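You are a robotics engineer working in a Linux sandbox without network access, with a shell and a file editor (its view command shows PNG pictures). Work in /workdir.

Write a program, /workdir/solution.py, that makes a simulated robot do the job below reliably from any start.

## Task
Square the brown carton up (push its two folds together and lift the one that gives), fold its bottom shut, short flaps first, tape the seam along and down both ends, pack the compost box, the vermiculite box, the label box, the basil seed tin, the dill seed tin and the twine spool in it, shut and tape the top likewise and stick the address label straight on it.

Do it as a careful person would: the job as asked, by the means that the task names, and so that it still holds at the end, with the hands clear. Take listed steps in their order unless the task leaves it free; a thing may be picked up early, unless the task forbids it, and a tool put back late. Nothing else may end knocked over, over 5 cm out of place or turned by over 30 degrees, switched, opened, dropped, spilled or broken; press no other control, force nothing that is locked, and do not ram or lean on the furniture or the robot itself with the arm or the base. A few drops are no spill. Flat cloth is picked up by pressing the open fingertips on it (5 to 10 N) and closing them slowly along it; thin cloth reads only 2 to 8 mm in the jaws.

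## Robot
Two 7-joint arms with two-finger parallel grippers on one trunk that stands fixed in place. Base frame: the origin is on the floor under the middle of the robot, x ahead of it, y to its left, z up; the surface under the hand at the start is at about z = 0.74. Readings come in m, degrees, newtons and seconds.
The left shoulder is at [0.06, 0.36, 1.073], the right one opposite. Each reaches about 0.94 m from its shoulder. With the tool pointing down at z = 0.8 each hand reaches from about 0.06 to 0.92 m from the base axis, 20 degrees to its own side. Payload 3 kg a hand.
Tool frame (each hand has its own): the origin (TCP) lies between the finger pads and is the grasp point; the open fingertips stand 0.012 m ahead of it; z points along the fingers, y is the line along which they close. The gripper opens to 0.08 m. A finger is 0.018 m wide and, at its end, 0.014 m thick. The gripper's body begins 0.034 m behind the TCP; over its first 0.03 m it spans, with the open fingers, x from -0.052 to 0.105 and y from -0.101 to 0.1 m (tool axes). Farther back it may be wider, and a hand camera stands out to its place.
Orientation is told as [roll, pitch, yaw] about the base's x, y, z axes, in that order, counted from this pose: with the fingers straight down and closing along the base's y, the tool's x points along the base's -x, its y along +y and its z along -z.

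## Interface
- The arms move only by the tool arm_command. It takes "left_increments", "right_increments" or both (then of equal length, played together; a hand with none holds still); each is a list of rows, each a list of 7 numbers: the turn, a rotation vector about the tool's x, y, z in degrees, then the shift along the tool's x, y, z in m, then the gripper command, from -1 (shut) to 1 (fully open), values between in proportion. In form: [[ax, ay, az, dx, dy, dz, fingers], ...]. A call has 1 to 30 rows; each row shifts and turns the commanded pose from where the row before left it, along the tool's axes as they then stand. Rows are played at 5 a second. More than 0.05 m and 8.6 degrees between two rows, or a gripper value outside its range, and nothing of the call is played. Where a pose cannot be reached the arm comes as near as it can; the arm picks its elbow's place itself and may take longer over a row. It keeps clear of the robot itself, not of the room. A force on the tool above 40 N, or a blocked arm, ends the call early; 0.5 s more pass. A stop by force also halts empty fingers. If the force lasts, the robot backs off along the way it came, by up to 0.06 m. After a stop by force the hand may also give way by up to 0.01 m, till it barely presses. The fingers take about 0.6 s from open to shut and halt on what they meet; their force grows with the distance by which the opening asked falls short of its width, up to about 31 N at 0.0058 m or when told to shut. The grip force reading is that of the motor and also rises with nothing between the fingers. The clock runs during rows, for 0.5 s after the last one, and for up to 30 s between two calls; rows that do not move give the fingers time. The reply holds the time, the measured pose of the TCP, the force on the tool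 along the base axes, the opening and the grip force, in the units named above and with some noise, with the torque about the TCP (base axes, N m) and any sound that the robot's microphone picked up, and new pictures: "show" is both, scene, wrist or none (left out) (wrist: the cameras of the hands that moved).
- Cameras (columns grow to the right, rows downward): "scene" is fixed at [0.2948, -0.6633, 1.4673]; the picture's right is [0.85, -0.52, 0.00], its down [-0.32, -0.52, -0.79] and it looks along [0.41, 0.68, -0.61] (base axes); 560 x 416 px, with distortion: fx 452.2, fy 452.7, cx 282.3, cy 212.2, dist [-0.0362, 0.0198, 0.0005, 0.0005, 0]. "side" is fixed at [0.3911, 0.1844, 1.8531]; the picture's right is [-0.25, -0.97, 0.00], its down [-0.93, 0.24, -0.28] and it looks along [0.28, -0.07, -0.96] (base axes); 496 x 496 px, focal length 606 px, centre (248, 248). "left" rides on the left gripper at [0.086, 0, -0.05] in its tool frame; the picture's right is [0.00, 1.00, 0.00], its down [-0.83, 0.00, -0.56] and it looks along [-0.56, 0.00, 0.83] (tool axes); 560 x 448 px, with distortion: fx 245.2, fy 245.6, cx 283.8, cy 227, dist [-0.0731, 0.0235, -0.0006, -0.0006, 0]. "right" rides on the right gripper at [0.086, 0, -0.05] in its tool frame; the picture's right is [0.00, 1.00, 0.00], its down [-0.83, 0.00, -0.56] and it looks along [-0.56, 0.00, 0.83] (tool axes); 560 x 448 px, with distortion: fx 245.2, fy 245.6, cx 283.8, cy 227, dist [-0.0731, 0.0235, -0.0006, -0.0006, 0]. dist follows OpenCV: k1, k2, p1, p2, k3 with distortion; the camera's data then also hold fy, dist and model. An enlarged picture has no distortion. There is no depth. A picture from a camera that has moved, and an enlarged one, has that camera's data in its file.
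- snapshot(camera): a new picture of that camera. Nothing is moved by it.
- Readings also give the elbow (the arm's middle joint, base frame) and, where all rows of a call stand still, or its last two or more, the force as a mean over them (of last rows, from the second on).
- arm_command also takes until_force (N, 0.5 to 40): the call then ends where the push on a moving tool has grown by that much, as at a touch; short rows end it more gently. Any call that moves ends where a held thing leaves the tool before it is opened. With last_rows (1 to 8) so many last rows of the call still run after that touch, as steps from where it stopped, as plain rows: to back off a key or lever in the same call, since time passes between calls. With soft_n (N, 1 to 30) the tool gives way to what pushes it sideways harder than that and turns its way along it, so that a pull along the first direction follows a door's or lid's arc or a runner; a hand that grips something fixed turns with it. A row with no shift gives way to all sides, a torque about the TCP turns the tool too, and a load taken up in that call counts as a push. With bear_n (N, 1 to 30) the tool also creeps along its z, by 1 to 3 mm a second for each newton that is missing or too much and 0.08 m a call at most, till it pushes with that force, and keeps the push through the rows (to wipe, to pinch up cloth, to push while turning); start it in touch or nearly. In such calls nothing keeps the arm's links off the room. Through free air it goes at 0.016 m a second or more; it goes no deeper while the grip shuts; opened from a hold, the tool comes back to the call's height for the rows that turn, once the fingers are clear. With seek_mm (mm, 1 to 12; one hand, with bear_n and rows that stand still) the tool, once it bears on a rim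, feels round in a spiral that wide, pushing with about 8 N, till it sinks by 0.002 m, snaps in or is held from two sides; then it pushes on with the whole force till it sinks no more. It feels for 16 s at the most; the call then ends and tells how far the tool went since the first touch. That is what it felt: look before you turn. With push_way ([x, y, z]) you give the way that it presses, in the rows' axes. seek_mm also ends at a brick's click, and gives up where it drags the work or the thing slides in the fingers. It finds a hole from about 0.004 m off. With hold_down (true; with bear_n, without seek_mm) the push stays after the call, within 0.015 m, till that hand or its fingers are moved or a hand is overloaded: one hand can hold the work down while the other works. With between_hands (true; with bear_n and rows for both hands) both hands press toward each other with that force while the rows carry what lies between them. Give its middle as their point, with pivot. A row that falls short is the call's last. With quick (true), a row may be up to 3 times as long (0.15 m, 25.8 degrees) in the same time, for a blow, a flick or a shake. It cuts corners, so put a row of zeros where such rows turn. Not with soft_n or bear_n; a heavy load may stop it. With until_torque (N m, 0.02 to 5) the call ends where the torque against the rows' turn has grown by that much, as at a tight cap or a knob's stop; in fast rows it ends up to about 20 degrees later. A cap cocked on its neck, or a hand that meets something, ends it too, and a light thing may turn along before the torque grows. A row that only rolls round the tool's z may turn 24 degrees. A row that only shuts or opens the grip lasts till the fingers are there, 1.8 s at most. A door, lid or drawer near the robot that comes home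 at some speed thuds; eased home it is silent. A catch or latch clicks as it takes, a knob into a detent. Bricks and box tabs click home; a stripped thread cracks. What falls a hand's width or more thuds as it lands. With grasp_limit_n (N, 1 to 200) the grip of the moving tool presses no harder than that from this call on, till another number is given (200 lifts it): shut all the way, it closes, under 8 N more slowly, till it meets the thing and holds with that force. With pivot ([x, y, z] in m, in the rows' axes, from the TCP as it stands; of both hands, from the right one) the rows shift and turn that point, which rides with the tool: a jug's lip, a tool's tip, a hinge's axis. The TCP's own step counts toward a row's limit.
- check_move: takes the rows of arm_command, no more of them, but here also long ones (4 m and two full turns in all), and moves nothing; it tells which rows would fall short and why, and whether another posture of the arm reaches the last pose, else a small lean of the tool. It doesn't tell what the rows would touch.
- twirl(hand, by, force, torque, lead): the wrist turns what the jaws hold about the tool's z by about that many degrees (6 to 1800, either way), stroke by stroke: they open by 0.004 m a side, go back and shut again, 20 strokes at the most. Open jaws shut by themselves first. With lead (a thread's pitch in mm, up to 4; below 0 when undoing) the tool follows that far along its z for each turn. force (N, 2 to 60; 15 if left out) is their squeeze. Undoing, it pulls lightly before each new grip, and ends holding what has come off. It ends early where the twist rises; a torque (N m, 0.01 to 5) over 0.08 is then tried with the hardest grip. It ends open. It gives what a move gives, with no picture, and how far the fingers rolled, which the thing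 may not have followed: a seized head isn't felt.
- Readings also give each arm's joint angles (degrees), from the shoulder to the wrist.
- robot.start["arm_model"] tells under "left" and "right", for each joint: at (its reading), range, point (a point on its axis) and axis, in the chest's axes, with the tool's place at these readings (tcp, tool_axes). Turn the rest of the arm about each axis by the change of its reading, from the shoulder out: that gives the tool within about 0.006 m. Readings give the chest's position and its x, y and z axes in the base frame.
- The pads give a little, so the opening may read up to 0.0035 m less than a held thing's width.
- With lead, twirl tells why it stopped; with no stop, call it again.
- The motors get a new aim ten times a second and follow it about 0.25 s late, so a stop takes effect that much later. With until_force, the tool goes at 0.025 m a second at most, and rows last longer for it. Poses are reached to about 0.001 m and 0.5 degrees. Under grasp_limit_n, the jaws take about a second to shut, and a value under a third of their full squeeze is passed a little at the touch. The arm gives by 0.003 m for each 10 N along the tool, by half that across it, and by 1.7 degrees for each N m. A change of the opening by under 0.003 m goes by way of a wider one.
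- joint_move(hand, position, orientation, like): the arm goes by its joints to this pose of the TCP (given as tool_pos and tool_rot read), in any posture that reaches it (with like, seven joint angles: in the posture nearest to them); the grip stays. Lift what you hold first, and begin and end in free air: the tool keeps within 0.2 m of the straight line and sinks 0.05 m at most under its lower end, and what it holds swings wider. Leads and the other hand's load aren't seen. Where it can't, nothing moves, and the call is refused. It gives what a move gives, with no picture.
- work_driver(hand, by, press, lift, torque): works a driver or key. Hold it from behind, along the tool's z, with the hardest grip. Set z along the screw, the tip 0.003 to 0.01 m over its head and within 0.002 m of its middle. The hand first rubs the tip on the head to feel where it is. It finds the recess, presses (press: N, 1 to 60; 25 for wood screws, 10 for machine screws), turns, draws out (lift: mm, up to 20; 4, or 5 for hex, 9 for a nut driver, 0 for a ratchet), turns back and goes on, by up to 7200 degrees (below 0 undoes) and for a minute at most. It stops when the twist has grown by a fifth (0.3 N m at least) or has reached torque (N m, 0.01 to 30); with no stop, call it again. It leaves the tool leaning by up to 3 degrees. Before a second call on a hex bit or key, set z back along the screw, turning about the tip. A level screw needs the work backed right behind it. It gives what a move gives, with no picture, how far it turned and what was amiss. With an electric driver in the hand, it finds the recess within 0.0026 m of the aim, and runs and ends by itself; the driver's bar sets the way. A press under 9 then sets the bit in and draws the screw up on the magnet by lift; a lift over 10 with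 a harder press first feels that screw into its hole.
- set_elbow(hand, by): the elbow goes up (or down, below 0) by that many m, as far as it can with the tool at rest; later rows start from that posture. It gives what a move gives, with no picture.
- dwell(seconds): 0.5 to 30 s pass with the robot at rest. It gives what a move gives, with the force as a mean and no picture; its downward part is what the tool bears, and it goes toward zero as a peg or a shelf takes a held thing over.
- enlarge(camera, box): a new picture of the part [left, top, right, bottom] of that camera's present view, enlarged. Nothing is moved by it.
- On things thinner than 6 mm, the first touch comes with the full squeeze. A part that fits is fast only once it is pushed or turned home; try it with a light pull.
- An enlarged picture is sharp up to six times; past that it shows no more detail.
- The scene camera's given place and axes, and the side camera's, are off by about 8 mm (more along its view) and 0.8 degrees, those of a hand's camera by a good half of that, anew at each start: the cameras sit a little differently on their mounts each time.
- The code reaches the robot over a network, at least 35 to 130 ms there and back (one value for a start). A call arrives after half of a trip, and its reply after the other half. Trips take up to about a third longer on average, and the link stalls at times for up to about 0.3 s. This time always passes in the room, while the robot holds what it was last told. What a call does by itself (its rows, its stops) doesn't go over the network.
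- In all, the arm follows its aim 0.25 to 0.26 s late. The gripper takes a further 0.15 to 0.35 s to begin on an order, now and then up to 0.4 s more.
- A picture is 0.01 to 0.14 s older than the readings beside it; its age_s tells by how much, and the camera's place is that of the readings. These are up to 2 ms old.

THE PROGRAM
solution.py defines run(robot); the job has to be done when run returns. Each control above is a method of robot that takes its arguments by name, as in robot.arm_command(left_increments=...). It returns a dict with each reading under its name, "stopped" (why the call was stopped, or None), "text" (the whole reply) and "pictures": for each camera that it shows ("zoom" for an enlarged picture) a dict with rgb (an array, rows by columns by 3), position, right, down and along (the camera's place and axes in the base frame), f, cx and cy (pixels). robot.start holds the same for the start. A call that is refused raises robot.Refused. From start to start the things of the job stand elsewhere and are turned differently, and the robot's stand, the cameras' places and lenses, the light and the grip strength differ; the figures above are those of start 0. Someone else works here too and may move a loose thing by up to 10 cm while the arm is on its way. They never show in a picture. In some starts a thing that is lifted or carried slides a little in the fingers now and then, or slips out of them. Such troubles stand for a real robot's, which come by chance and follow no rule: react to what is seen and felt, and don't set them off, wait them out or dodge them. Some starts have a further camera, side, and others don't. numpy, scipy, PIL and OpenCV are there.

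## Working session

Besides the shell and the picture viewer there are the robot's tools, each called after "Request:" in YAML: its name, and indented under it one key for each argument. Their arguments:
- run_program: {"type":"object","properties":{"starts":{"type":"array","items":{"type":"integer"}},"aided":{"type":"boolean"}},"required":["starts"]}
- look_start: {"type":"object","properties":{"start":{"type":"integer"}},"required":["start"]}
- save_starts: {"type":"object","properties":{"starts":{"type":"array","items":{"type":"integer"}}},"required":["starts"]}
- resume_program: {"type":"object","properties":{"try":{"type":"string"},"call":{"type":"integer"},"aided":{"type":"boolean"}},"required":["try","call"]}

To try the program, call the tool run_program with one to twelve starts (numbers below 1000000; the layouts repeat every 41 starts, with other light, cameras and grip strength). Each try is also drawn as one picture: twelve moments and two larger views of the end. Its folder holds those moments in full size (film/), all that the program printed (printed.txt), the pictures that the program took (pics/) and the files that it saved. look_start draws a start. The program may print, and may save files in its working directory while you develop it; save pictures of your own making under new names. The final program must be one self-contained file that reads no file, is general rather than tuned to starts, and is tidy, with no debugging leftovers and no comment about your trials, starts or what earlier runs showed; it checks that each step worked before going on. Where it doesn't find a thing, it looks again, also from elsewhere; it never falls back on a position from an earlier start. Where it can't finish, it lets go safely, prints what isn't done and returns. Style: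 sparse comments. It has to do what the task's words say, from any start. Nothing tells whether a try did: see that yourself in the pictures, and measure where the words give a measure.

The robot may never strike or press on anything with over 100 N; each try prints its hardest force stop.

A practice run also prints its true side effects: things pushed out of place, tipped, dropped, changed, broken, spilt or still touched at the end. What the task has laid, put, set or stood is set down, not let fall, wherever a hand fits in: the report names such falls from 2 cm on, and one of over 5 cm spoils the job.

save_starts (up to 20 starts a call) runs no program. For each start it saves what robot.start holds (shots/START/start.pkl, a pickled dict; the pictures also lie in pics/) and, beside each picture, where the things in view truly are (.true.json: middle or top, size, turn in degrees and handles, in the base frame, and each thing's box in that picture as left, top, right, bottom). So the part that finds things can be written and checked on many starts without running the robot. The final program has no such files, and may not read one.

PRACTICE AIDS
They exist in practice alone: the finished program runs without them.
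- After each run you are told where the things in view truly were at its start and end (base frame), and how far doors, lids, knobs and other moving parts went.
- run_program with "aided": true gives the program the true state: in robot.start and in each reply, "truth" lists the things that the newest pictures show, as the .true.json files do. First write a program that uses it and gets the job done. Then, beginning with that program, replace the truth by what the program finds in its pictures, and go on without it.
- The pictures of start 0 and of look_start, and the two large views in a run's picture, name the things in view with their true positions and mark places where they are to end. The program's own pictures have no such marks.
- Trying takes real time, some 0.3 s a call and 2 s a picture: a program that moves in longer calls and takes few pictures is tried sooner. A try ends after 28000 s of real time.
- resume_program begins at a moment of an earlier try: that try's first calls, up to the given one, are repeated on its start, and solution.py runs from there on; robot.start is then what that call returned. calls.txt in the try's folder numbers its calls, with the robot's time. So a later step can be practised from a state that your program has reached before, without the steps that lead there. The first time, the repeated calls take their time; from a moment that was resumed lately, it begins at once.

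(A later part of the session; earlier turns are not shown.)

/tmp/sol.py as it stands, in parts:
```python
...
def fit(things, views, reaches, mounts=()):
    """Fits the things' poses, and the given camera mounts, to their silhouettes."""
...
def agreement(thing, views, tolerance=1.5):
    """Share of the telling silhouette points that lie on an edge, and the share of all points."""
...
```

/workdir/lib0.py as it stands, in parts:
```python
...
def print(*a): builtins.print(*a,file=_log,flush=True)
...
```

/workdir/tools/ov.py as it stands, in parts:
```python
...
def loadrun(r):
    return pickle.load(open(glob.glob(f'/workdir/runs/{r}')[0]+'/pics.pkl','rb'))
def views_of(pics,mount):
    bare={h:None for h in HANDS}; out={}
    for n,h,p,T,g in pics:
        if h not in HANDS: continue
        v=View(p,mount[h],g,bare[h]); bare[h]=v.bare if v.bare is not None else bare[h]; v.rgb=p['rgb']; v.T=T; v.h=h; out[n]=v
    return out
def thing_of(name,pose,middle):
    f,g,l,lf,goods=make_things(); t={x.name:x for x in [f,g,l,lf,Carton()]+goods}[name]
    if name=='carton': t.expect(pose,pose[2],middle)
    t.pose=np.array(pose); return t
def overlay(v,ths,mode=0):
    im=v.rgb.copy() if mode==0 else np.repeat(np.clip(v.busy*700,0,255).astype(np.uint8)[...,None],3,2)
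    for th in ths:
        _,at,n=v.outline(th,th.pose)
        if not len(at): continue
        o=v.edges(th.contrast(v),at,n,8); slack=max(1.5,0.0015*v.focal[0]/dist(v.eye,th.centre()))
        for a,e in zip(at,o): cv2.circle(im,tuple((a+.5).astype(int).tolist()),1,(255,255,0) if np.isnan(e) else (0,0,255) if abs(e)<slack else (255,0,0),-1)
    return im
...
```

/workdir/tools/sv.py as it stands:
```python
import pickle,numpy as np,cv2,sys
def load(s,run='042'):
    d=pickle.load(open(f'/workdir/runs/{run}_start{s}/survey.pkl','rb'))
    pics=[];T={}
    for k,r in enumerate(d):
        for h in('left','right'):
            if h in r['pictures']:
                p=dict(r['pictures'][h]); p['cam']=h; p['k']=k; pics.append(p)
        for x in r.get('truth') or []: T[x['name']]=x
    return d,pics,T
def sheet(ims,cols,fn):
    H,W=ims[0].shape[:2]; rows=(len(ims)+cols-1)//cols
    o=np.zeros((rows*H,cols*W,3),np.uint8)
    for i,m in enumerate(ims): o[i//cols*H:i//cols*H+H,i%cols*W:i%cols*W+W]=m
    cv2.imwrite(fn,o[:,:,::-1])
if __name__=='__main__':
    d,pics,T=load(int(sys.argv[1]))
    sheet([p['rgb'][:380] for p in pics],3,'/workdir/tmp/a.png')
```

```bash
cd /workdir; sed -n 330,730p src/f_job.py; cat src/z_dev.py
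```

```text
        def pose(angle):
            squeeze = np.interp(angle, (2.3, 3, 5, 10, 20, 40, 75), (0.004, 0.008, 0.011, 0.011, 0.008, 0.003, 0))
            lean = np.interp(angle, (10, 55, 68, 95, 110), (20, 20, 7, 7, 0))
            z, across = -Z * cos(lean) - u * sin(lean), u * cos(lean) - Z * sin(lean)
            fold = crease + 0.1495 * (cos(angle) * u + sin(angle) * Z)
            if angle < 68:
                inset = np.interp(angle, (10, 30), (0, 0.003))
                p = fold + (CARD * sin(angle) - squeeze) * u - 0.02 * across - (TIP - inset) * z
            else:
                sink = np.interp(angle, (70, 85, 100, 120), (0, 0.003, 0.003, 0.0005))
                p = fold + (CARD - squeeze - 0.04 * cos(lean)) * u + (CARD - sink) * Z + 0.02 * across - TIP * z
            return p, frame(z, near), 0.04

        return pose

    def square_up(self):
        """One hand stops the lower fold; the other pushes the fold that gives and lifts it past upright."""
        arms, c, u = self.arms, self.flat.centre(), self.flat.axis()
        still = 'left' if u[1] < 0 else 'right'
        mover = OTHER[still]
        push = self.wall_pusher(c + 0.0295 * u + CARD * Z, u)
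        stop = inner_tip_at(c - 0.192 * u + CARD * Z, leaning(-u, 8), 0.06)
        beside = shifted(push(2.3), 0.017 * u - 0.0005 * Z)
        arms.travel({still: shifted(stop, 0.03 * Z), mover: shifted(beside, 0.03 * Z)}, TABLE + 0.1)
        arms.go({still: [shifted(stop, 0.008 * Z)], mover: [beside]}, step=0.012)
        for hand, pose, low in ((still, stop, 0.001), (mover, beside, 0.0042)):
            if not arms.move(hand, shifted(pose, -(low + 0.005) * Z), step=0.002, until_force=2.5):
                raise Failed('the table was not felt')
            felt = arms.place(hand)[2] - (pose[0][2] - low)
            if abs(felt) > 0.005:
                raise Failed('a finger met something beside the carton')
            arms.mount[hand][8] += felt
            arms.resync(hand)
        arms.go({still: [stop, shifted(stop, 0.01 * u)], mover: [beside]})
        if not arms.move(mover, shifted(beside, -0.026 * u), until_force=4):
            raise Failed('the fold was not felt')
        corner = arms.place(still) + arms.axes(still) @ vec(-0.009, 0, TIP)
        crease = level(corner + 0.2095 * u, TABLE + CARD)
        push = self.wall_pusher(crease, u)

        def stopping(angle):
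            lean = np.interp(angle, (30, 60), (8, 28))
            z = max(CARD, 0.018 * sin(lean) + 0.0012)
            back = np.interp(angle, (0, 30, 60, 75), (0, -0.001, 0, -0.0015))
            if angle > 70:
                back = min(back, ((z + 0.0644) * cos(angle) - CARD) / sin(angle) - 0.0126)
            return inner_tip_at(level(corner + back * u, TABLE + z), leaning(-u, lean))

        for angles in ((2.3, 3, 5, 7, 10), range(13, 41, 3), range(43, 65, 3), range(66, 93, 2)):
            arms.go({still: [stopping(a) for a in angles], mover: [push(a) for a in angles]}, hold=2)
        arms.shift(still, -0.01 * u + 0.01 * Z, -0.035 * u + 0.12 * Z)
        self.carton.expect(crease - 0.105 * u, bearing(u), HALF_WIDTH)
        self.rest(still)
        self.overbend(mover, push, u, 133)
        for extra in range(1, RETRIES + 1):
            middle, u, _ = self.measure()
            if self.carton.pose[3] < 9:
                self.front = np.cross(Z, u)
                return
            push, wall = self.wall_pusher(level(middle + 0.105 * u, TABLE + CARD), u), 90 - self.carton.pose[3]
            arms.travel({mover: shifted(push(wall), 0.04 * Z + 0.004 * u)}, self.height())
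            arms.move(mover, shifted(push(wall), 0.004 * u), *map(push, steps(wall, 92, 3)), step=0.01)
            self.overbend(mover, push, u, 133 + 3 * extra)
        raise Failed('the carton does not stay square')

    def overbend(self, hand, push, u, angle):
        self.arms.move(hand, *map(push, steps(94, angle, 3)))
        self.arms.wait(7)
        self.arms.move(hand, *map(push, steps(angle - 3, 90, -3)), hold=2)
        self.arms.shift(hand, 0.01 * Z + 0.003 * u, step=0.005)
        self.arms.shift(hand, 0.05 * Z + 0.04 * u)

    # ------------------------------------------------------------ turning the carton

    def tumble(self, angle, ahead, touch, lead):
        """Lifts the carton between both hands, turns it a quarter about its length and stands it at the work place."""
        arms, carton = self.arms, self.carton
        start, below = carton.centre(carton.middle), carton.middle
        spin = wrap(self.stand[2] - carton.pose[2], 180)
        u = heading(self.stand[2] - spin)
        touch = touch[0] * np.cross(Z, u) + touch[1] * Z

        def pose(hand, t, gap, lift=0.015):
            whole = turn(Z, spin * t) @ turn(u, angle * t)
            out, up, lean = -SIDE[hand] * u, turn(u, -angle * lead[hand]) @ Z, 20 if hand == 'left' else 45
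            middle = level(start + (self.stand - start) * t, TABLE + below * cos(90 * t) + ahead * sin(90 * t) + lift)
            R = whole @ frame(-up * cos(lean) - out * sin(lean), out)
            return inner_tip_at(middle + whole @ (touch + out * (HALF_LENGTH + gap)), R, 0.02)

        times = np.linspace(0, 1, 17)
        arms.go({h: [(*arms.aim[h], 0.02)] for h in HANDS})
        for h in HANDS:
            arms.steer(h, [pose(h, 0, 0.04, 0.1)], [pose(h, 0, 0.03, 0)] + [pose(h, t, 0) for t in times])
        arms.go({h: [pose(h, 0, 0.03, 0.02), pose(h, 0, 0.015, 0)] for h in HANDS})
        gap = -0.002
        for _ in range(4):
            arms.go({h: [pose(h, 0, gap, 0)] for h in HANDS}, step=0.006, hold=2)
            squeeze = (arms.force('right') - arms.force('left')) @ u / 2
            if squeeze > 6.5 or gap < -0.008:
                break
            gap -= min(0.003, (8.5 - squeeze) / 2400)
        if squeeze < 4:
            arms.go({h: [pose(h, 0, 0.03, 0), pose(h, 0, 0.04, 0.12)] for h in HANDS})
            raise Failed('the carton was not between the hands')
        arms.go({h: [pose(h, t, gap) for t in times] for h in HANDS}, step=0.02)
        arms.go({h: [pose(h, 1, gap, 0), pose(h, 1, 0.01, 0)] for h in HANDS}, step=0.004)
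        arms.go({h: [pose(h, 1, 0.03, 0), pose(h, 1, 0.03, 0.12)] for h in HANDS})
        carton.expect(self.stand, self.stand[2], ahead)

    def stand_up(self):
        """Stands the open carton on its top flaps."""
        if self.carton.axis()[1] < 0:
            self.tumble(-90, LONG_HINGE + FLAP, (-0.015, 0.053), {'left': 0.3, 'right': 0.3})
        else:
            self.tumble(90, LONG_HINGE + FLAP, (0.015, 0.053), {'left': 0.5, 'right': 0.6})
        self.measure()

    def turn_over(self):
        lead = {'left': 0.5, 'right': 0.6}
        self.tumble(90, HALF_WIDTH, (0.053, 0.025), lead)
        self.tumble(90, HALF_HEIGHT, (0.015, 0.053), lead)
        self.measure()

    # ------------------------------------------------------------ flaps

    def frame(self):
        return self.carton.centre(self.carton.middle), self.carton.axis(), np.cross(Z, self.carton.axis())

    def splay(self, angle):
        """Bends both long flaps outward, out of the hands' way."""
        arms, (middle, _, w) = self.arms, self.frame()
        out = facing(w)

        def pose(h, a):
            return on_flap(middle + LONG_HINGE * Z + 0.075 * out[h], out[h], a, 0.055, 22, inside=True)

        arms.travel({h: shifted(pose(h, 10), 0.07 * Z + 0.05 * out[h]) for h in HANDS}, self.height())
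        arms.go({h: [shifted(pose(h, 10), 0.04 * Z), pose(h, 10)] for h in HANDS}, step=0.025)
        arms.go({h: [pose(h, a) for a in steps(0, angle, -5)] for h in HANDS}, hold=4)
        arms.go({h: [pose(h, a) for a in range(angle, -20, 10)] + [shifted(pose(h, -25), 0.05 * Z)] for h in HANDS})
        self.carton.pose[6:] = 0.7 * angle + 16

    def fold_pair(self, long, start, end, lean, radius, stay=1):
        arms, (middle, u, w) = self.arms, self.frame()
        out = facing(w if long else u)
        hinge = {h: middle + (LONG_HINGE * Z + 0.075 * out[h] if long else SHORT_HINGE * Z + 0.105 * out[h]) for h in HANDS}

        def pose(h, a):
            return folding(hinge[h], out[h], a, radius, lean)

        def above(h, a, off):
            return (level(pose(h, a)[0] + off * out[h], hinge[h][2] + 0.13), *pose(h, a)[1:])

        arms.travel({h: above(h, start, 0.01) for h in HANDS}, self.height())
        arms.go({h: [shifted(pose(h, start), 0.01 * out[h])] for h in HANDS}, step=0.025)
        arms.go({h: [pose(h, a) for a in steps(start, end, 6)] for h in HANDS})
        arms.wait(stay)
        arms.go({h: [pose(h, a) for a in np.arange(end, 59, -8)] + [above(h, 60, 0.06)] for h in HANDS})

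    def shut_bottom(self):
        self.splay(-70)
        self.measure()
        self.fold_pair(False, -10, 157, 18, 0.034, 10)
        self.carton.pose[4:6] = 86
        self.measure()
        self.fold_pair(True, -60, 98, 35, 0.04)
        self.carton.pose[6:] = 49
        middle, u, _ = self.measure()
        R, spot = leaning(-u, 30), middle + HALF_HEIGHT * Z - 0.075 * u
        self.arms.travel({'left': outer_tip_at(spot + 0.09 * Z, R, OPEN)}, self.height())
        self.arms.move('left', outer_tip_at(spot + 0.05 * Z, R), outer_tip_at(spot + 0.002 * Z, R), step=0.008)
        self.hold_flaps(spot, R, 14)
        self.carton.pose[6:] = 90

    def hold_flaps(self, spot, R, force):
        self.arms.press('left', outer_tip_at(spot - 0.002 * Z, R), force, 8, hold_down=True)
        self.holding = True
        lowest = self.arms.place('left') + self.arms.axes('left') @ vec(0.009, 0, TIP)
        if not -0.012 < lowest[2] - spot[2] < 0.005:
            raise Failed('the flaps do not lie flat')

    def shut_top(self):
        """The short flaps spring back over the goods, so one hand holds while the other folds."""
        arms = self.arms
        self.measure()
        self.fold_pair(False, -8, 106, 18, 0.045)
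        self.carton.pose[4:6] = 55
        middle, u, w = self.measure()
        out, rim, top = facing(w), middle + LONG_HINGE * Z, middle + HALF_HEIGHT * Z

        def pose(h, a):
            return folding(rim + 0.075 * out[h] + (0.06 if h == 'right' else -0.02) * u, out[h], a, 0.04, 35)

        def fold(h):
            p, R, gap = pose(h, -82)
            arms.fly({h: [(level(p + 0.02 * out[h], rim[2] + 0.13), R, gap), (p + 0.015 * out[h], R)]})
            arms.move(h, *[pose(h, a) for a in steps(-82, 97, 6)], hold=2)

        holding = inner_tip_at(rim + 0.045 * w + 0.006 * Z, leaning(w, 25), OPEN)
        arms.travel({'left': shifted(holding, 0.07 * Z)}, self.height())
        arms.move('left', holding, step=0.01, hold=1)
        fold('right')
        arms.move('left', shifted(holding, 0.054 * Z + 0.02 * w), shifted(holding, 0.094 * Z + 0.08 * w))
        fold('left')
        arms.move('left', *[pose('left', a) for a in range(90, 10, -8)], shifted(pose('left', 18), 0.06 * Z + 0.03 * w))
        R, spot = leaning(-u, 30), top - 0.075 * u
        arms.fly({'left': [outer_tip_at(spot + 0.045 * w + 0.11 * Z, R, OPEN)]})
        arms.move('left', *[outer_tip_at(spot + side * w + up * Z, R) for side, up in
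                            ((0.045, 0.048), (-0.005, 0.048), (-0.005, 0.02), (0, 0.002))], step=0.01)
        self.hold_flaps(spot, R, 14)
        arms.shift('right', 0.03 * Z, 0.15 * Z + 0.1 * u)
        self.carton.pose[4:] = 90

    # ------------------------------------------------------------ tape

    def tape(self):
        """Runs the tape up one end, along the seam and down the other end, while the left hand holds the flaps."""
        arms, gun = self.arms, self.gun
        middle, u, w = self.frame()
        if not any(self.take(gun, 'right', GUN_GRASP) for _ in range(RETRIES + 1)):
            raise Failed('the tape gun could not be gripped')
        arms.shift('right', 0.16 * Z)
        top = middle + HALF_HEIGHT * Z
        first, last = top + HALF_LENGTH * u, top - HALF_LENGTH * u

        def at(edge, ahead, up, tilt):
            return gun_pose(edge - ahead * u + up * Z, -u, tilt)

        arms.steer('right', [at(first, -0.08, 0.06, -15)],
                   [at(first, -0.03, -0.05, -15), at(first, -0.012, 0.012, -15), at(first, 0.07, 0.012, -10),
                    at(first, 0.14, 0.012, 15), at(last, 0, 0.012, 40), at(last, 0.012, 0, 60),
                    at(last, 0.012, -0.05, 60), at(last, 0.012, -0.06, 40)], -85)
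        arms.move('right', at(first, -0.028, -0.05, -15), step=0.02, hold=2)
        if not arms.move('right', at(first, 0.01, -0.05, -15), step=0.002, until_force=1.5):
            raise Failed('the roller did not meet the carton')
        felt = ((arms.aim['right'][0] - at(first, -0.012, -0.05, -15)[0]) @ u) * u
        first, last = first + felt, last + felt
        arms.move('right', at(first, -0.006, -0.05, -15), step=0.003, hold=3)
        arms.move('right', at(first, -0.006, -0.006, -15), step=0.005, hold=2)
        arms.move('right', *[at(first, ahead, up, -15) for ahead, up in
                             ((-0.009, 0.002), (-0.009, 0.009), (-0.005, 0.015), (0.002, 0.015), (0.005, 0.0105))], step=0.004)
        arms.press('right', arms.aim['right'], 6, 3)
        arms.press('right', shifted(arms.aim['right'], -0.06 * u), 6, 2, step=0.004)

        R, spot = leaning(w, 35), top + 0.066 * w
        arms.shift('left', 0.02 * Z, step=0.005)
        arms.move('left', *arms.by('left', 0.06 * Z - 0.05 * u),
                  (outer_tip_at(spot + 0.06 * Z + 0.08 * w - 0.15 * u, R)[0], leaning(unit(w - u), 35)),
                  outer_tip_at(spot + 0.05 * Z + 0.04 * w, R), outer_tip_at(spot + 0.006 * Z, R))
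        self.hold_flaps(spot, R, 16)
        tilt = -15
        for ahead, next_tilt in ((0.09, -8), (0.12, 2), (0.15, 14), (0.18, 26), (0.21, 38)):
            up = arms.place('right')[2] - at(first, 0, 0, tilt)[0][2]
            tilt = next_tilt
            arms.press('right', at(first, ahead, up, tilt), 6, 3, step=0.006, sweep=2)
        arms.move('right', *[at(last, *p) for p in ((0.002, 0.011, 45), (0.008, 0.008, 52), (0.0115, 0.001, 60),
                                                    (0.0105, -0.008, 65), (0.008, -0.012, 65), (0.007, -0.03, 65),
                                                    (0.007, -0.058, 65))], step=0.004, sweep=2, hold=2)
        for ahead, tilt in ((0.0125, 55), (0.013, 45), (0.0125, 41), (0.014, 37)):
            arms.move('right', at(last, ahead, -0.058, tilt), step=0.006, sweep=2, hold=2)
            if 'snap' in arms.heard:
                break
        arms.move('right', at(last, 0.035, -0.055, 41), step=0.01)
        arms.shift('left', 0.03 * Z, step=0.01)
        self.holding = False
        arms.shift('left', 0.12 * Z + 0.06 * w)
        self.rest('left')
        arms.move('right', at(last, 0.035, 0.03, 41), gun_pose(top + 0.07 * Z - 0.03 * w, -u, 10), step=0.03)

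        place = gun.pose
        if self.packed:
            self.zones = [ground(PEEL_ZONE, self.label.pose)]
            place = self.place_aside(gun, 'right', GUN_GRASP, self.homes[gun], 0.006)
        down = hand_pose(place, GUN_GRASP)[:2]
        arms.steer('right', [at(first, -0.1, 0.1, -10), shifted(down, 0.28 * Z)], [down], 0)
        self.set_down(place)
        self.rest('right')
        self.measure()

    # ------------------------------------------------------------ packing

    def open_top(self):
        self.splay(-135)
        self.measure()

    def pack(self):
        for good in self.goods:
            for _ in range(2 * RETRIES):
                if good not in self.packed:
                    self.pack_one(good)
            if good not in self.packed:
                raise Failed(f'the {good.name} could not be packed')

    def pack_one(self, good):
        arms = self.arms
        choice = self.choose(good, packing=True)
        if choice is None:
            self.put_aside(good)
            return
        hand, grasp = choice
        if not self.take(good, hand, grasp):
            return
        middle, u, w = self.frame()
        spot, R = middle + good.slot[0] * u + good.slot[1] * w, leaning(-np.sign(good.slot[0]) * u, 0)
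        rim = middle[2] + LONG_HINGE
        arms.travel({hand: (level(spot, self.height()), R)}, self.height())
        arms.move(hand, (level(spot, rim), R), step=0.03)
        arms.move(hand, (level(spot, rim - 0.045), R), step=0.004, until_force=4)
        self.check_hold()
        arms.grip(hand, grasp.width + 0.006)
        self.packed.append(good)
        self.held = None
        arms.move(hand, (level(spot, self.height()), R))

    # ------------------------------------------------------------ label

    def stick_label(self):
        """Peels the label off by its overhanging end, lowers it onto the front flap and presses it down."""
        arms, label = self.arms, self.label
        middle, u, w = self.frame()
        spot = middle + (HALF_HEIGHT - 0.0005) * Z + 0.036 * np.sign(self.front @ w) * w
        self.rest('left')

        def end(ahead, up):
            return pinching(label.centre(0.08 + up) + (ahead - 0.043) * label.axis(), label.axis(), 45)

        arms.travel({'right': (*end(-0.05, 0.06), 0.03)}, self.height(), hold=1)
        self.locate(label, 'right', [self.view('right')])
        arms.travel({'right': end(-0.04, 0.002)}, arms.place('right')[2] - 0.01)
        arms.move('right', end(0, 0.002), step=0.01, hold=1)
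        arms.move('right', (*end(0, -0.003), SHUT), hold=5)
        arms.move('right', end(0, 0.01), end(0.005, 0.035), end(0.01, 0.065), end(0, 0.105), end(-0.04, 0.145), step=0.01)

        def lowering(angle):
            dip = max(angle, 45)
            free = 0.105 * (1 - math.radians(dip - angle) ** 2 / 10)
            return pinching(spot - 0.057 * u + free * (cos(angle) * u + sin(angle) * Z), -u, dip)

        R = leaning(-u, 25)
        arms.fly({'right': [pinching(spot - 0.057 * u + 0.14 * Z, -u, 90)]}, hold=4)
        arms.move('right', shifted(lowering(75), 0.02 * Z), step=0.01, hold=2)
        arms.move('right', lowering(75), step=0.004, hold=2)
        arms.move('right', *map(lowering, steps(70, 14, -5)), hold=2)
        arms.travel({'left': outer_tip_at(spot - 0.04 * u + 0.05 * Z, R, 0.03)}, self.height())
        arms.move('left', outer_tip_at(spot - 0.04 * u + 0.008 * Z, R), step=0.02)
        arms.move('left', outer_tip_at(spot - 0.04 * u - 0.003 * Z, R), step=0.004, hold=2)
        arms.grip('right', 0.012, 5)
        arms.shift('right', 0.04 * u, step=0.004)
        arms.shift('right', 0.1 * Z + 0.08 * u)
        for ahead in (0.047, 0.025, 0.005, -0.015, -0.035, -0.05):
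            arms.move('left', *arms.by('left', 0.015 * Z), outer_tip_at(spot - ahead * u + 0.01 * Z, R))
            arms.move('left', outer_tip_at(spot - ahead * u - 0.003 * Z, R), step=0.005, hold=2)
        arms.shift('left', 0.03 * Z)
        self.measure()

    def steps(self):
        return [('find the things', self.survey), ('make room', self.bring_flat), ('square the carton', self.square_up),
                ('stand it on end', self.stand_up), ('shut its bottom', self.shut_bottom), ('tape its bottom', self.tape),
                ('turn it over', self.turn_over), ('open its top', self.open_top), ('pack the goods', self.pack),
                ('shut its top', self.shut_top), ('tape its top', self.tape), ('stick the label on', self.stick_label),
                ('put things back', self.put_back)]

    def let_go(self):
        """After a mishap: sets down or looks for what was held, and lifts the hands."""
        arms = self.arms
        for hand in self.free_hands():
            arms.resync(hand)
            push = arms.force(hand)
            arms.shift(hand, 0.008 * unit(push) * (dist(push) > 4) + 0.01 * Z, 0.05 * Z, step=0.015)
        if self.held:
            thing, hand, grasp = self.held
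            if self.gripping():
                self.set_down(self.place_aside(thing, hand, grasp, thing.pose, 0))
            else:
                self.held = None
                arms.grip(hand, OPEN, 2)
                if dist(arms.place(hand)[:2], hand_pose(thing.pose, grasp)[0][:2]) > 0.05:
                    thing.pose = vec(*arms.place(hand)[:2], thing.pose[2])
                self.locate(thing, hand)

    def attempt(self, step):
        for tries_left in range(RETRIES + 3, -1, -1):
            try:
                return step()
            except Failed as trouble:
                print(f'{trouble}')
                slipped = self.held and not self.gripping()
                self.let_go()
                if not (tries_left and slipped):
                    raise


def run(robot):
    job = Job(robot)
    for name, step in job.steps():
        step()


# ==== development harness (not part of the final program)
import pickle, traceback, time as _time, os
_log = open('log.txt', 'w')
def log(*a):
    print(*[np.round(x, 4).tolist() if isinstance(x, np.ndarray) else round(float(x), 4) if isinstance(x, float) else x for x in a], file=_log, flush=True)
class Spy:
    def __init__(s, r, n): s.r = r; s.n = n; s.start = r.start; s.Refused = r.Refused; s.T = {}; s.note(r.start); s.pics = []; s.last = r.start
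    def note(s, out):
        for x in out.get('truth') or []: s.T[x['name']] = dict(x, n=s.n)
    def __getattr__(s, k):
        def call(**kw):
            fr = [f for f in traceback.extract_stack()[:-1] if f.filename == __file__ or f.filename.endswith('solution.py')]
            where = '>'.join(f'{f.name}:{f.lineno}' for f in fr if f.name not in ('run', 'call', 'go', 'move', 'shift', 'fly', 'view', 'look', '<listcomp>', 'wrapped'))[-70:]
            try: out = getattr(s.r, k)(**kw)
            except s.r.Refused as e:
                log('   REFUSED', where, k, str(e)[:160]); raise
            s.n += 1; s.note(out)
            extra = [x for x in out['text'].split('\n') if not any(x.startswith(p) for p in ('t:', 'left_', 'right_', 'stops so far', 'chest', 'right joints', 'left joints'))]
            if k == 'snapshot':
                s.pics.append((s.n, kw['camera'], out['pictures'][kw['camera']], out.get('truth'), s.last[kw['camera'] + '_finger_gap']))
                log(s.n, where, 'PIC', kw['camera']); return out
            s.last = out
            hs = [h for h in HANDS if h + '_increments' in kw or kw.get('hand') == h] or HANDS
            log(s.n, out['t'], where, *[f"|{h[0]} {np.round(out[h + '_tool_pos'], 3).tolist()} F{out[h + '_contact_force']} g{out[h + '_finger_gap']:.3f} q{np.round(out[h + '_joint angles']).astype(int).tolist()}".replace(', ', ',') for h in hs], *(['\n      !', str(extra)[:260]] if extra else []))
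            return out
        return call
def true_pose(th, T):
    n = {'flat carton': 'brown carton', 'tape gun': 'red tape gun', 'carton': 'brown carton'}.get(th.name, th.name)
    if n not in T or th.pose is None: return ''
    x = T[n]; c = np.array(x['centre'][:2]); y = x['yaw']
    if th.name == 'flat carton': c = c + .075 * heading(y)[:2]
    if th.name == 'carton' and th.middle != HALF_WIDTH:
        w = heading(y + 90)[:2]; c = c + .07675 * w * np.sign((th.pose[:2] - c) @ w)
    if n == 'red tape gun': y += 180
    if n == 'address label': y += 90
    fl = ' '.join(sorted(''.join(w[0] for w in k.split()[2:]) + f"={v['now']:.0f}" for k, v in T.items() if 'now' in v and th.name == 'carton' and v['n'] >= x['n'] - 1))
    return f"err(mm,deg) {np.round((th.pose[:2] - c) * 1e3, 1).tolist()} {wrap(th.pose[2] - y, 180):.1f} tilt {x.get('tilt')} age {SPY.n - x['n']} {fl}"
def _wrap(fn):
    def wrapped(thing, views, *a, **k):
        ok = fn(thing, views, *a, **k)
        log('   ', fn.__name__, thing.name, ok, thing.pose if thing.pose is not None else None, np.array(agreement(thing, views)).round(2) if thing.pose is not None else '', true_pose(thing, SPY.T))
        SPY.fits.append((SPY.n, len(views), thing.name, ok, thing.pose, getattr(thing, 'middle', None)))
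        return ok
    return wrapped
follow, find = _wrap(follow), _wrap(find)
def run(robot):
    global SPY
    k0, state = 0, None
    if RESUME:
        n0, k0, state = pickle.load(open(RESUME, 'rb'))
    SPY = Spy(robot, n0 if RESUME else 0); SPY.__dict__['fits'] = []
    job = Job(SPY)
    if state:
        arms = state.pop('arms'); job.arms.__dict__.update(arms)
        for t in [job.flat, job.gun, job.label, job.leaflet, job.carton] + job.goods: t.__dict__.update(state['things'][t.name])
        job.__dict__.update(state['job']); job.packed = [g for g in job.goods if g.name in state['packed']]
        job.homes = {t: state['homes'][t.name] for t in [job.gun, job.label, job.leaflet] + job.goods if t.name in state['homes']}
    try:
        for k, (name, step) in enumerate(job.steps()):
            if k < k0: continue
            things = [job.flat, job.gun, job.label, job.leaflet, job.carton] + job.goods
            pickle.dump((SPY.n, k, dict(arms={a: v for a, v in job.arms.__dict__.items() if a not in ('robot', 'last')},
                things={t.name: {a: v for a, v in t.__dict__.items() if a in ('pose', 'middle', 'face', 'size', 'parts', 'hold')} for t in things}, packed=[g.name for g in job.packed], homes={t.name: p for t, p in job.homes.items()},
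                job={a: v for a, v in job.__dict__.items() if a not in ('arms', 'flat', 'gun', 'label', 'leaflet', 'carton', 'goods', 'packed', 'homes')})), open(f'state{k}.pkl', 'wb'))
            if k > LAST: break
            log('=====', k, name, 'call', SPY.n); t0 = _time.process_time()
            job.attempt(step) if hasattr(job, 'attempt') else step()
            log('      cpu', round(_time.process_time() - t0, 1))
            if k == 0: pickle.dump(({t.name: t.pose for t in job.others()}, job.table), open('layout.pkl', 'wb'))
            if k == 0: log('   mounts', *[m * 1e3 for m in job.arms.mount.values()], *[f'\n      {t.name} {np.round(t.pose, 3).tolist()} {true_pose(t, SPY.T)}' for t in job.others()])
    except Exception as e:
        log('FAILED', traceback.format_exc()[-700:]); print('FAILED', name, repr(e))
        try:
            for h in HANDS: SPY.snapshot(camera=h)
        except Exception: pass
    pickle.dump((SPY.pics, SPY.fits, job.arms.mount), open('pics.pkl', 'wb'))
```

```bash
cd /workdir; cat tools/lg.sh; tools/lg.sh 045_start0 14; python3 tools/ov.py 045_start0 -1; cat tools/build.py
```

```text
#!/bin/bash
# lg.sh RUN NLINES [skip]: tail of the log before FAILED, shortened
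sed '/^FAILED/,$d' /workdir/runs/$1/log.txt | grep -v ' PIC ' | sed -E 's/ [a-z_<>:0-9]*>([a-z_]+:[0-9]+>[a-z_]+:[0-9]+>[a-z_]+:[0-9]+) / \1 /; s/the force on the tool changed by as much.*/touch/; s/\(the readings are.*//' | head -n -${3:-0} | tail -n $2 | cut -c1-230
      cpu 1.2
===== 9 shut its top call 268
269 538.3 shut_top:1417>measure:1058>travel:333 |l [0.461,0.161,1.107] F[-0.2,0.6,0.0] g0.080 q[32,-21,-8,137,8,61,-69] |r [0.46,-0.231,1.108] F[0.0,-0.6,0.2] g0.080 q[-8,-27,20,140,21,66,-89]
    follow carton True [0.4617, -0.033, -56.11, -0.6932, 3.8762, 2.5553, -73.8979, -73.9035] [0.83, 0.75] err(mm,deg) [1.4, -0.1] -0.1 tilt 90 age 0 btf=-73 bw=90 ftf=-73 ltf=0 lw=90 rtf=-0 rw=90
272 540.7 shut_top:1418>fold_pair:1386>travel:333 |l [0.385,0.08,0.972] F[0.3,0.3,0.2] g0.030 q[31,-12,10,148,3,44,-18] |r [0.538,-0.147,0.972] F[-0.5,-0.1,-1.2] g0.030 q[-4,4,28,130,-2,46,-98]
273 541.9 attempt:1616>shut_top:1418>fold_pair:1387 |l [0.384,0.081,0.907] F[0.4,-0.2,-0.3] g0.030 q[30,-3,11,151,2,33,-17] |r [0.538,-0.147,0.907] F[-0.5,-0.1,1.1] g0.030 q[-3,11,27,132,-8,37,-94]
274 546.6 attempt:1616>shut_top:1418>fold_pair:1388 |l [0.428,0.017,0.852] F[3.0,-1.0,4.4] g0.030 q[30,14,15,147,16,2,-28] |r [0.496,-0.083,0.852] F[-0.4,2.3,4.7] g0.030 q[-6,21,34,133,12,32,-108]
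275 548.2 shut_top:1418>fold_pair:1389>wait:284 |l [0.428,0.017,0.852] F[2.2,-1.4,3.4] g0.030 q[30,14,15,147,16,2,-28] |r [0.496,-0.083,0.852] F[-1.5,2.4,4.1] g0.030 q[-6,21,34,133,12,32,-108]
276 550.7 attempt:1616>shut_top:1418>fold_pair:1390 |l [0.389,0.076,0.972] F[0.4,-0.3,-1.1] g0.030 q[27,-17,16,158,24,22,-34] |r [0.534,-0.142,0.974] F[0.7,-0.6,-0.1] g0.030 q[-14,6,34,127,18,53,-115]
277 552.9 shut_top:1420>measure:1058>travel:333 |l [0.464,0.163,1.107] F[0.3,-0.5,-0.4] g0.080 q[23,-21,-1,136,11,61,-72] |r [0.462,-0.229,1.107] F[0.5,0.4,0.6] g0.080 q[-20,-29,30,139,26,68,-93]
    follow carton False [0.4617, -0.033, -56.11, -0.6932, 55.0, 55.0, -73.8979, -73.9035] [0.56, 0.52] err(mm,deg) [1.4, 0.9] -0.1 tilt 90 age 0 btf=-73 bw=90 ftf=-72 ltf=51 lw=90 rtf=51 rw=90
    find carton False [0.4617, -0.033, -56.11, -0.6932, 55.0, 55.0, -73.8979, -73.9035] [0.56, 0.52] err(mm,deg) [1.4, 0.9] -0.1 tilt 90 age 0 btf=-73 bw=90 ftf=-72 ltf=51 lw=90 rtf=51 rw=90
280 555.3 attempt:1620>let_go:1601 |l [0.464,0.163,1.156] F[-0.3,0.8,0.1] g0.080 q[23,-22,-1,130,10,68,-71]
281 556.7 attempt:1620>let_go:1601 |r [0.462,-0.228,1.157] F[-0.2,0.0,-0.1] g0.080 q[-19,-30,27,133,25,75,-92]
import sys,glob,pickle
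# build.py final | build.py LAST [RUN STEP]
src=''.join(open(f).read() for f in sorted(glob.glob('/workdir/src/[a-y]_*.py')))
if sys.argv[1]!='final':
    res=None
    if len(sys.argv)>2:
        res=glob.glob(f'/workdir/runs/{sys.argv[2]}')[0]+f'/state{sys.argv[3]}.pkl'; print('resume at call',pickle.load(open(res,'rb'))[0])
    src+=open('/workdir/src/z_dev.py').read()+f'LAST={sys.argv[1]}\nRESUME={res!r}\n'
compile(src,'solution.py','exec'); open('/workdir/solution.py','w').write(src); print(src.count('\n'),'lines')
```

View /workdir/tmp/a.png

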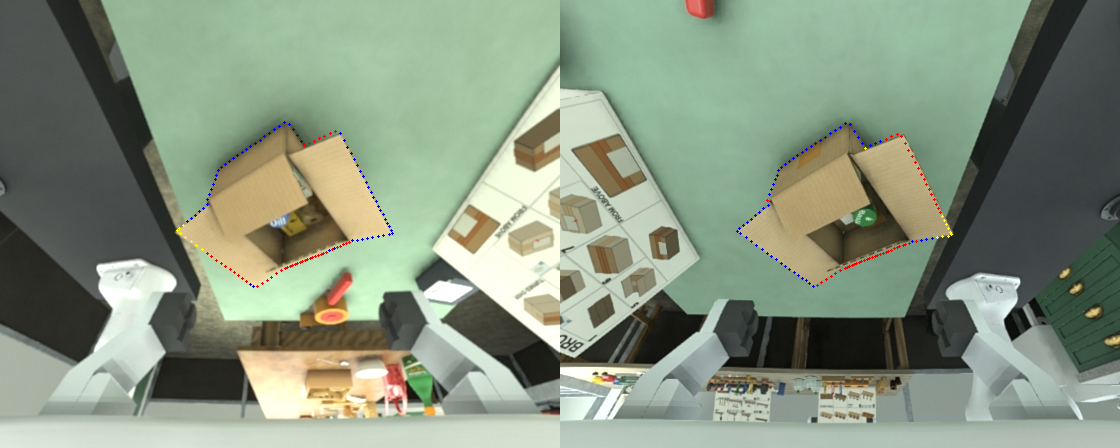

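```bash
cd /workdir; cat tools/ov.py
```

```text
"""ov.py RUN FITINDEX.. : overlay of fits (negative index ok); no index: list"""
import sys,glob,pickle; sys.path.insert(0,'/workdir/tools')
from sv import sheet
exec(''.join(open(f).read() for f in sorted(glob.glob('/workdir/src/[a-e]_*.py'))))
def loadrun(r):
    return pickle.load(open(glob.glob(f'/workdir/runs/{r}')[0]+'/pics.pkl','rb'))
def views_of(pics,mount):
    bare={h:None for h in HANDS}; out={}
    for n,h,p,T,g in pics:
        if h not in HANDS: continue
        v=View(p,mount[h],g,bare[h]); bare[h]=v.bare if v.bare is not None else bare[h]; v.rgb=p['rgb']; v.T=T; v.h=h; out[n]=v
    return out
def thing_of(name,pose,middle):
    f,g,l,lf,goods=make_things(); t={x.name:x for x in [f,g,l,lf,Carton()]+goods}[name]
    if name=='carton': t.expect(pose,pose[2],middle)
    t.pose=np.array(pose); return t
def overlay(v,ths,mode=0):
    im=v.rgb.copy() if mode==0 else np.repeat(np.clip(v.busy*700,0,255).astype(np.uint8)[...,None],3,2)
    for th in ths:
        _,at,n=v.outline(th,th.pose)
        if not len(at): continue
        o=v.edges(th.contrast(v),at,n,8); slack=max(1.5,0.0015*v.focal[0]/dist(v.eye,th.centre()))
        for a,e in zip(at,o): cv2.circle(im,tuple((a+.5).astype(int).tolist()),1,(255,255,0) if np.isnan(e) else (0,0,255) if abs(e)<slack else (255,0,0),-1)
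    return im
if __name__=='__main__':
    pics,fits,mount=loadrun(sys.argv[1])
    if len(sys.argv)==2:
        for i,f in enumerate(fits): print(i,*f[:4])
    else:
        V=views_of(pics,mount); ims=[]
        for i in sys.argv[2:]:
            n,k,name,ok,pose,mid=fits[int(i.rstrip('b'))]
            for m in [m for m in V if m<=n][-k:][-4:]: ims.append(overlay(V[m],[thing_of(name,pose,mid)],i[-1]=='b'))
        sheet(ims,2 if len(ims)<=4 else 3,'/workdir/tmp/a.png')
```

```bash
cd /workdir; cat > tmp/t1.py <<'E'
import sys; sys.path.insert(0,'tools')
from ov import *
pics,fits,mount=loadrun('045_start0'); V=views_of(pics,mount)
n,k,name,ok,pose,mid=fits[-1]
vs=[V[m] for m in V if m<=n][-2:]
t=thing_of(name,pose,mid)
for r in (14,10,6,4,3):
    fit([t],vs,(r,)); print(t.pose.round(3),agreement(t,vs))
ims=[cv2.resize(overlay(v,[t])[90:320,150:430],None,fx=2.2,fy=2.2,interpolation=cv2.INTER_CUBIC) for v in vs]
ims+=[cv2.resize(overlay(v,[],1)[90:320,150:430],None,fx=2.2,fy=2.2,interpolation=cv2.INTER_CUBIC) for v in vs]
sheet(ims,2,'tmp/a.png')
E
python3 tmp/t1.py
```

```text
[ 4.6100e-01 -3.4000e-02 -5.7033e+01 -8.0800e-01  7.4477e+01  7.6157e+01
 -7.4859e+01 -7.4309e+01] (np.float64(0.7551020408163265), np.float64(0.6948356807511737))
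[ 4.6100e-01 -3.4000e-02 -5.7190e+01 -9.3700e-01  7.4477e+01  7.6157e+01
 -7.4304e+01 -7.4133e+01] (np.float64(0.7397959183673469), np.float64(0.6807511737089202))
[ 4.6100e-01 -3.4000e-02 -5.7314e+01 -1.0680e+00  7.4477e+01  7.6157e+01
 -7.4147e+01 -7.4005e+01] (np.float64(0.7346938775510204), np.float64(0.676056338028169))
[ 4.6100e-01 -3.4000e-02 -5.7387e+01 -1.1790e+00  7.4477e+01  7.6157e+01
 -7.3925e+01 -7.3876e+01] (np.float64(0.7346938775510204), np.float64(0.676056338028169))
[ 4.6100e-01 -3.4000e-02 -5.7439e+01 -1.2610e+00  7.4477e+01  7.6157e+01
 -7.3646e+01 -7.3768e+01] (np.float64(0.7295918367346939), np.float64(0.6713615023474179))
```

View /workdir/tmp/a.png

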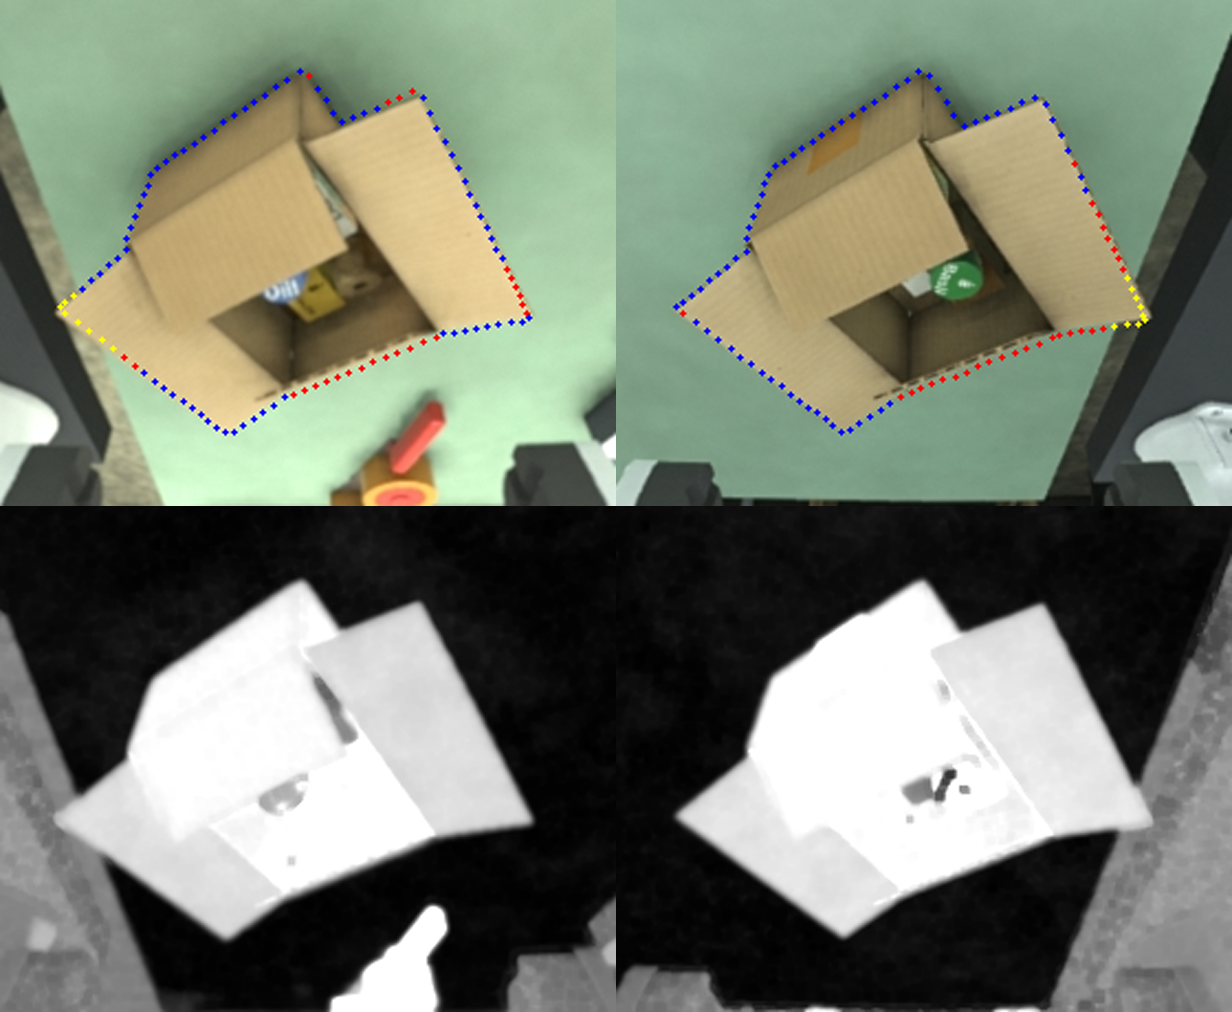

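```bash
cd /workdir; for r in 045_start0 045_start7; do echo == $r; sed -n '/===== 5/,/===== 6/p' runs/$r/log.txt | grep -v ' PIC ' | sed -E 's/ [a-z_<>:0-9]*>(tape:[0-9]+)[a-z_<>:0-9]* / \1 /; s/the force on the tool changed by as much.*/touch/; s/\(the readings are.*//; s/ q\[[-0-9,]*\]//g' | sed -n '8,42p' | cut -c1-170; done
```

```text
== 045_start0
111 215.3 tape:1454 |r [0.613,-0.413,1.004] F[-0.3,-0.5,-4.5] g0.022
112 217.3 tape:1461 |r [0.612,-0.375,1.037] F[0.0,-0.9,-4.8] g0.022
113 219.2 tape:1461 |r [0.612,-0.329,1.079] F[-0.1,-0.8,-3.8] g0.022
114 221.0 tape:1461 |r [0.611,-0.282,1.12] F[0.1,-0.8,-4.6] g0.022
115 222.5 tape:1461 |r [0.61,-0.254,1.146] F[-1.0,-0.6,-4.5] g0.022
116 225.0 tape:1465 |r [0.582,-0.209,1.037] F[-0.9,-0.3,-4.2] g0.022
117 227.6 tape:1466 |r [0.573,-0.198,1.036] F[-0.1,0.6,-4.4] g0.022 
      ! ["stopped in row 10 (right hand): touch
118 229.4 tape:1470 |r [0.572,-0.194,1.036] F[2.4,-3.8,-3.7] g0.022 
      ! ['heard: rip']
119 232.3 tape:1471 |r [0.571,-0.194,1.079] F[2.1,-3.0,-4.7] g0.022 
      ! ['heard: rip']
120 235.1 tape:1472 |r [0.564,-0.183,1.097] F[0.2,-0.5,-1.0] g0.022
121 236.5 tape:1474 |r [0.564,-0.183,1.096] F[0.3,-0.2,1.0] g0.022 
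      ! ['heard: rip']
122 240.8 tape:1475 |r [0.531,-0.133,1.096] F[0.2,-1.0,1.8] g0.022 
      ! ['heard: rip, rip']
123 242.9 tape:1478 |l [0.422,0.028,0.949] F[0.1,0.2,-1.1] g0.080
124 247.0 tape:1479 |l [0.518,0.004,0.942] F[0.0,0.4,0.1] g0.080
125 249.5 tape:1482 |l [0.518,0.004,0.934] F[-3.0,3.1,17.3] g0.079
126 251.1 tape:1487 |r [0.516,-0.111,1.101] F[1.2,0.0,8.2] g0.022 
      ! ['right hand out of reach, approached as far as the arm can: row 5 (row 5: joint 6 at its end (1 is at the shoulder); short by 0.003 m and 0.0 degrees)', 'heard: 
127 251.9 tape:1487 |r [0.516,-0.112,1.101] F[1.3,0.0,8.4] g0.022 
      ! ['right hand out of reach, approached as far as the arm can: row 1 (row 1: joint 6 at its end (1 is at the shoulder); short by 0.006 m and 1.0 degrees)']
128 252.8 tape:1487 |r [0.516,-0.112,1.101] F[2.1,-0.9,8.9] g0.022 
      ! ['right hand out of reach, approached as far as the arm can: row 1 (row 1: joint 6 at its end (1 is at the shoulder); short by 0.006 m and 1.0 degrees)']
129 253.6 tape:1487 |r [0.516,-0.112,1.101] F[0.7,-1.2,8.6] g0.022 
      ! ['right hand out of reach, approached as far as the arm can: row 1 (row 1: joint 6 at its end (1 is at the shoulder); short by 0.006 m and 1.0 degrees)']
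130 254.4 tape:1487 |r [0.516,-0.112,1.101] F[0.8,-0.6,8.3] g0.022 
      ! ['right hand out of reach, approached as far as the arm can: row 1 (row 1: joint 6 at its end (1 is at the shoulder); short by 0.006 m and 1.0 degrees)']
131 255.2 tape:1487 |r [0.516,-0.112,1.101] F[1.2,-0.1,7.9] g0.022 
      ! ['right hand out of reach, approached as far as the arm can: row 1 (row 1: joint 6 at its end (1 is at the shoulder); short by 0.006 m and 1.0 degrees)']
132 256.1 tape:1487 |r [0.516,-0.112,1.101] F[1.0,-0.3,7.1] g0.022 
      ! ['right hand out of reach, approached as far as the arm can: row 1 (row 1: joint 6 at its end (1 is at the shoulder); short by 0.006 m and 1.0 degrees)']
133 256.9 tape:1488 |r [0.516,-0.112,1.101] F[1.0,-0.4,7.6] g0.022 
== 045_start7
140 262.4 tape:1454 |r [0.575,-0.421,1.004] F[-0.3,0.0,-5.2] g0.022
   REFUSED tape:1461 joint_move it found no way there; nothing moved
   REFUSED tape:1461 joint_move it found no way there; nothing moved
   REFUSED tape:1461 joint_move it found no way there; nothing moved
   REFUSED tape:1461 joint_move it found no way there; nothing moved
   REFUSED tape:1461 joint_move it found no way there; nothing moved
   REFUSED tape:1461 joint_move it found no way there; nothing moved
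141 265.3 tape:1461 |r [0.575,-0.353,1.061] F[0.0,0.3,-3.9] g0.022
142 267.0 tape:1461 |r [0.577,-0.293,1.11] F[0.0,-1.5,-4.9] g0.022
143 268.6 tape:1461 |r [0.577,-0.259,1.139] F[-0.1,0.2,-4.6] g0.022
144 269.7 tape:1461 |r [0.578,-0.251,1.146] F[-0.4,0.8,-3.7] g0.022
145 272.1 tape:1465 |r [0.549,-0.208,1.036] F[0.3,0.1,-3.5] g0.022
146 274.7 tape:1466 |r [0.539,-0.193,1.036] F[-0.4,0.1,-4.0] g0.022 
      ! ["stopped in row 11 (right hand): touch
147 276.5 tape:1470 |r [0.536,-0.189,1.035] F[3.0,-3.3,-4.0] g0.022
148 279.4 tape:1471 |r [0.536,-0.189,1.08] F[2.4,-2.9,-3.3] g0.022
149 282.4 tape:1472 |r [0.53,-0.18,1.096] F[0.2,-0.7,-5.1] g0.022
150 283.8 tape:1474 |r [0.529,-0.179,1.094] F[0.5,-0.4,1.7] g0.022
151 287.7 tape:1475 |r [0.497,-0.13,1.094] F[0.3,-1.1,2.4] g0.022
152 289.1 tape:1478 |l [0.386,0.034,0.95] F[-0.4,0.0,0.6] g0.080
153 292.9 tape:1479 |l [0.481,0.012,0.94] F[0.0,0.0,-1.2] g0.080
154 295.2 tape:1482 |l [0.482,0.012,0.934] F[-3.5,2.0,16.7] g0.080
155 298.0 tape:1487 |r [0.47,-0.091,1.103] F[1.2,-0.2,2.9] g0.022
156 301.4 tape:1487 |r [0.437,-0.04,1.112] F[0.1,-0.1,3.7] g0.022
157 305.0 tape:1487 |r [0.399,0.015,1.113] F[0.4,-1.5,3.5] g0.022
158 308.5 tape:1487 |r [0.361,0.072,1.106] F[0.1,-0.4,0.5] g0.022
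159 312.1 tape:1487 |r [0.325,0.128,1.092] F[-0.4,0.9,3.6] g0.022
160 319.4 tape:1488 |r [0.279,0.194,1.023] F[-0.3,1.5,-4.6] g0.022
161 323.4 tape:1488 |r [0.28,0.192,0.97] F[-0.2,-0.6,-3.2] g0.022
162 325.3 tape:1492 |r [0.289,0.18,0.994] F[0.2,-0.2,-3.6] g0.022
163 327.5 tape:1492 |r [0.303,0.16,1.014] F[0.4,-0.7,-3.8] g0.022
164 329.1 tape:1492 |r [0.309,0.151,1.021] F[-0.9,0.3,-4.7] g0.022
165 330.4 tape:1492 |r [0.315,0.142,1.028] F[-0.3,0.4,-3.8] g0.022
166 331.8 tape:1495 |r [0.296,0.168,1.024] F[0.3,-0.5,-4.6] g0.022
167 332.9 tape:1496 |l [0.481,0.013,0.958] F[-0.1,-0.3,0.2] g0.080
```

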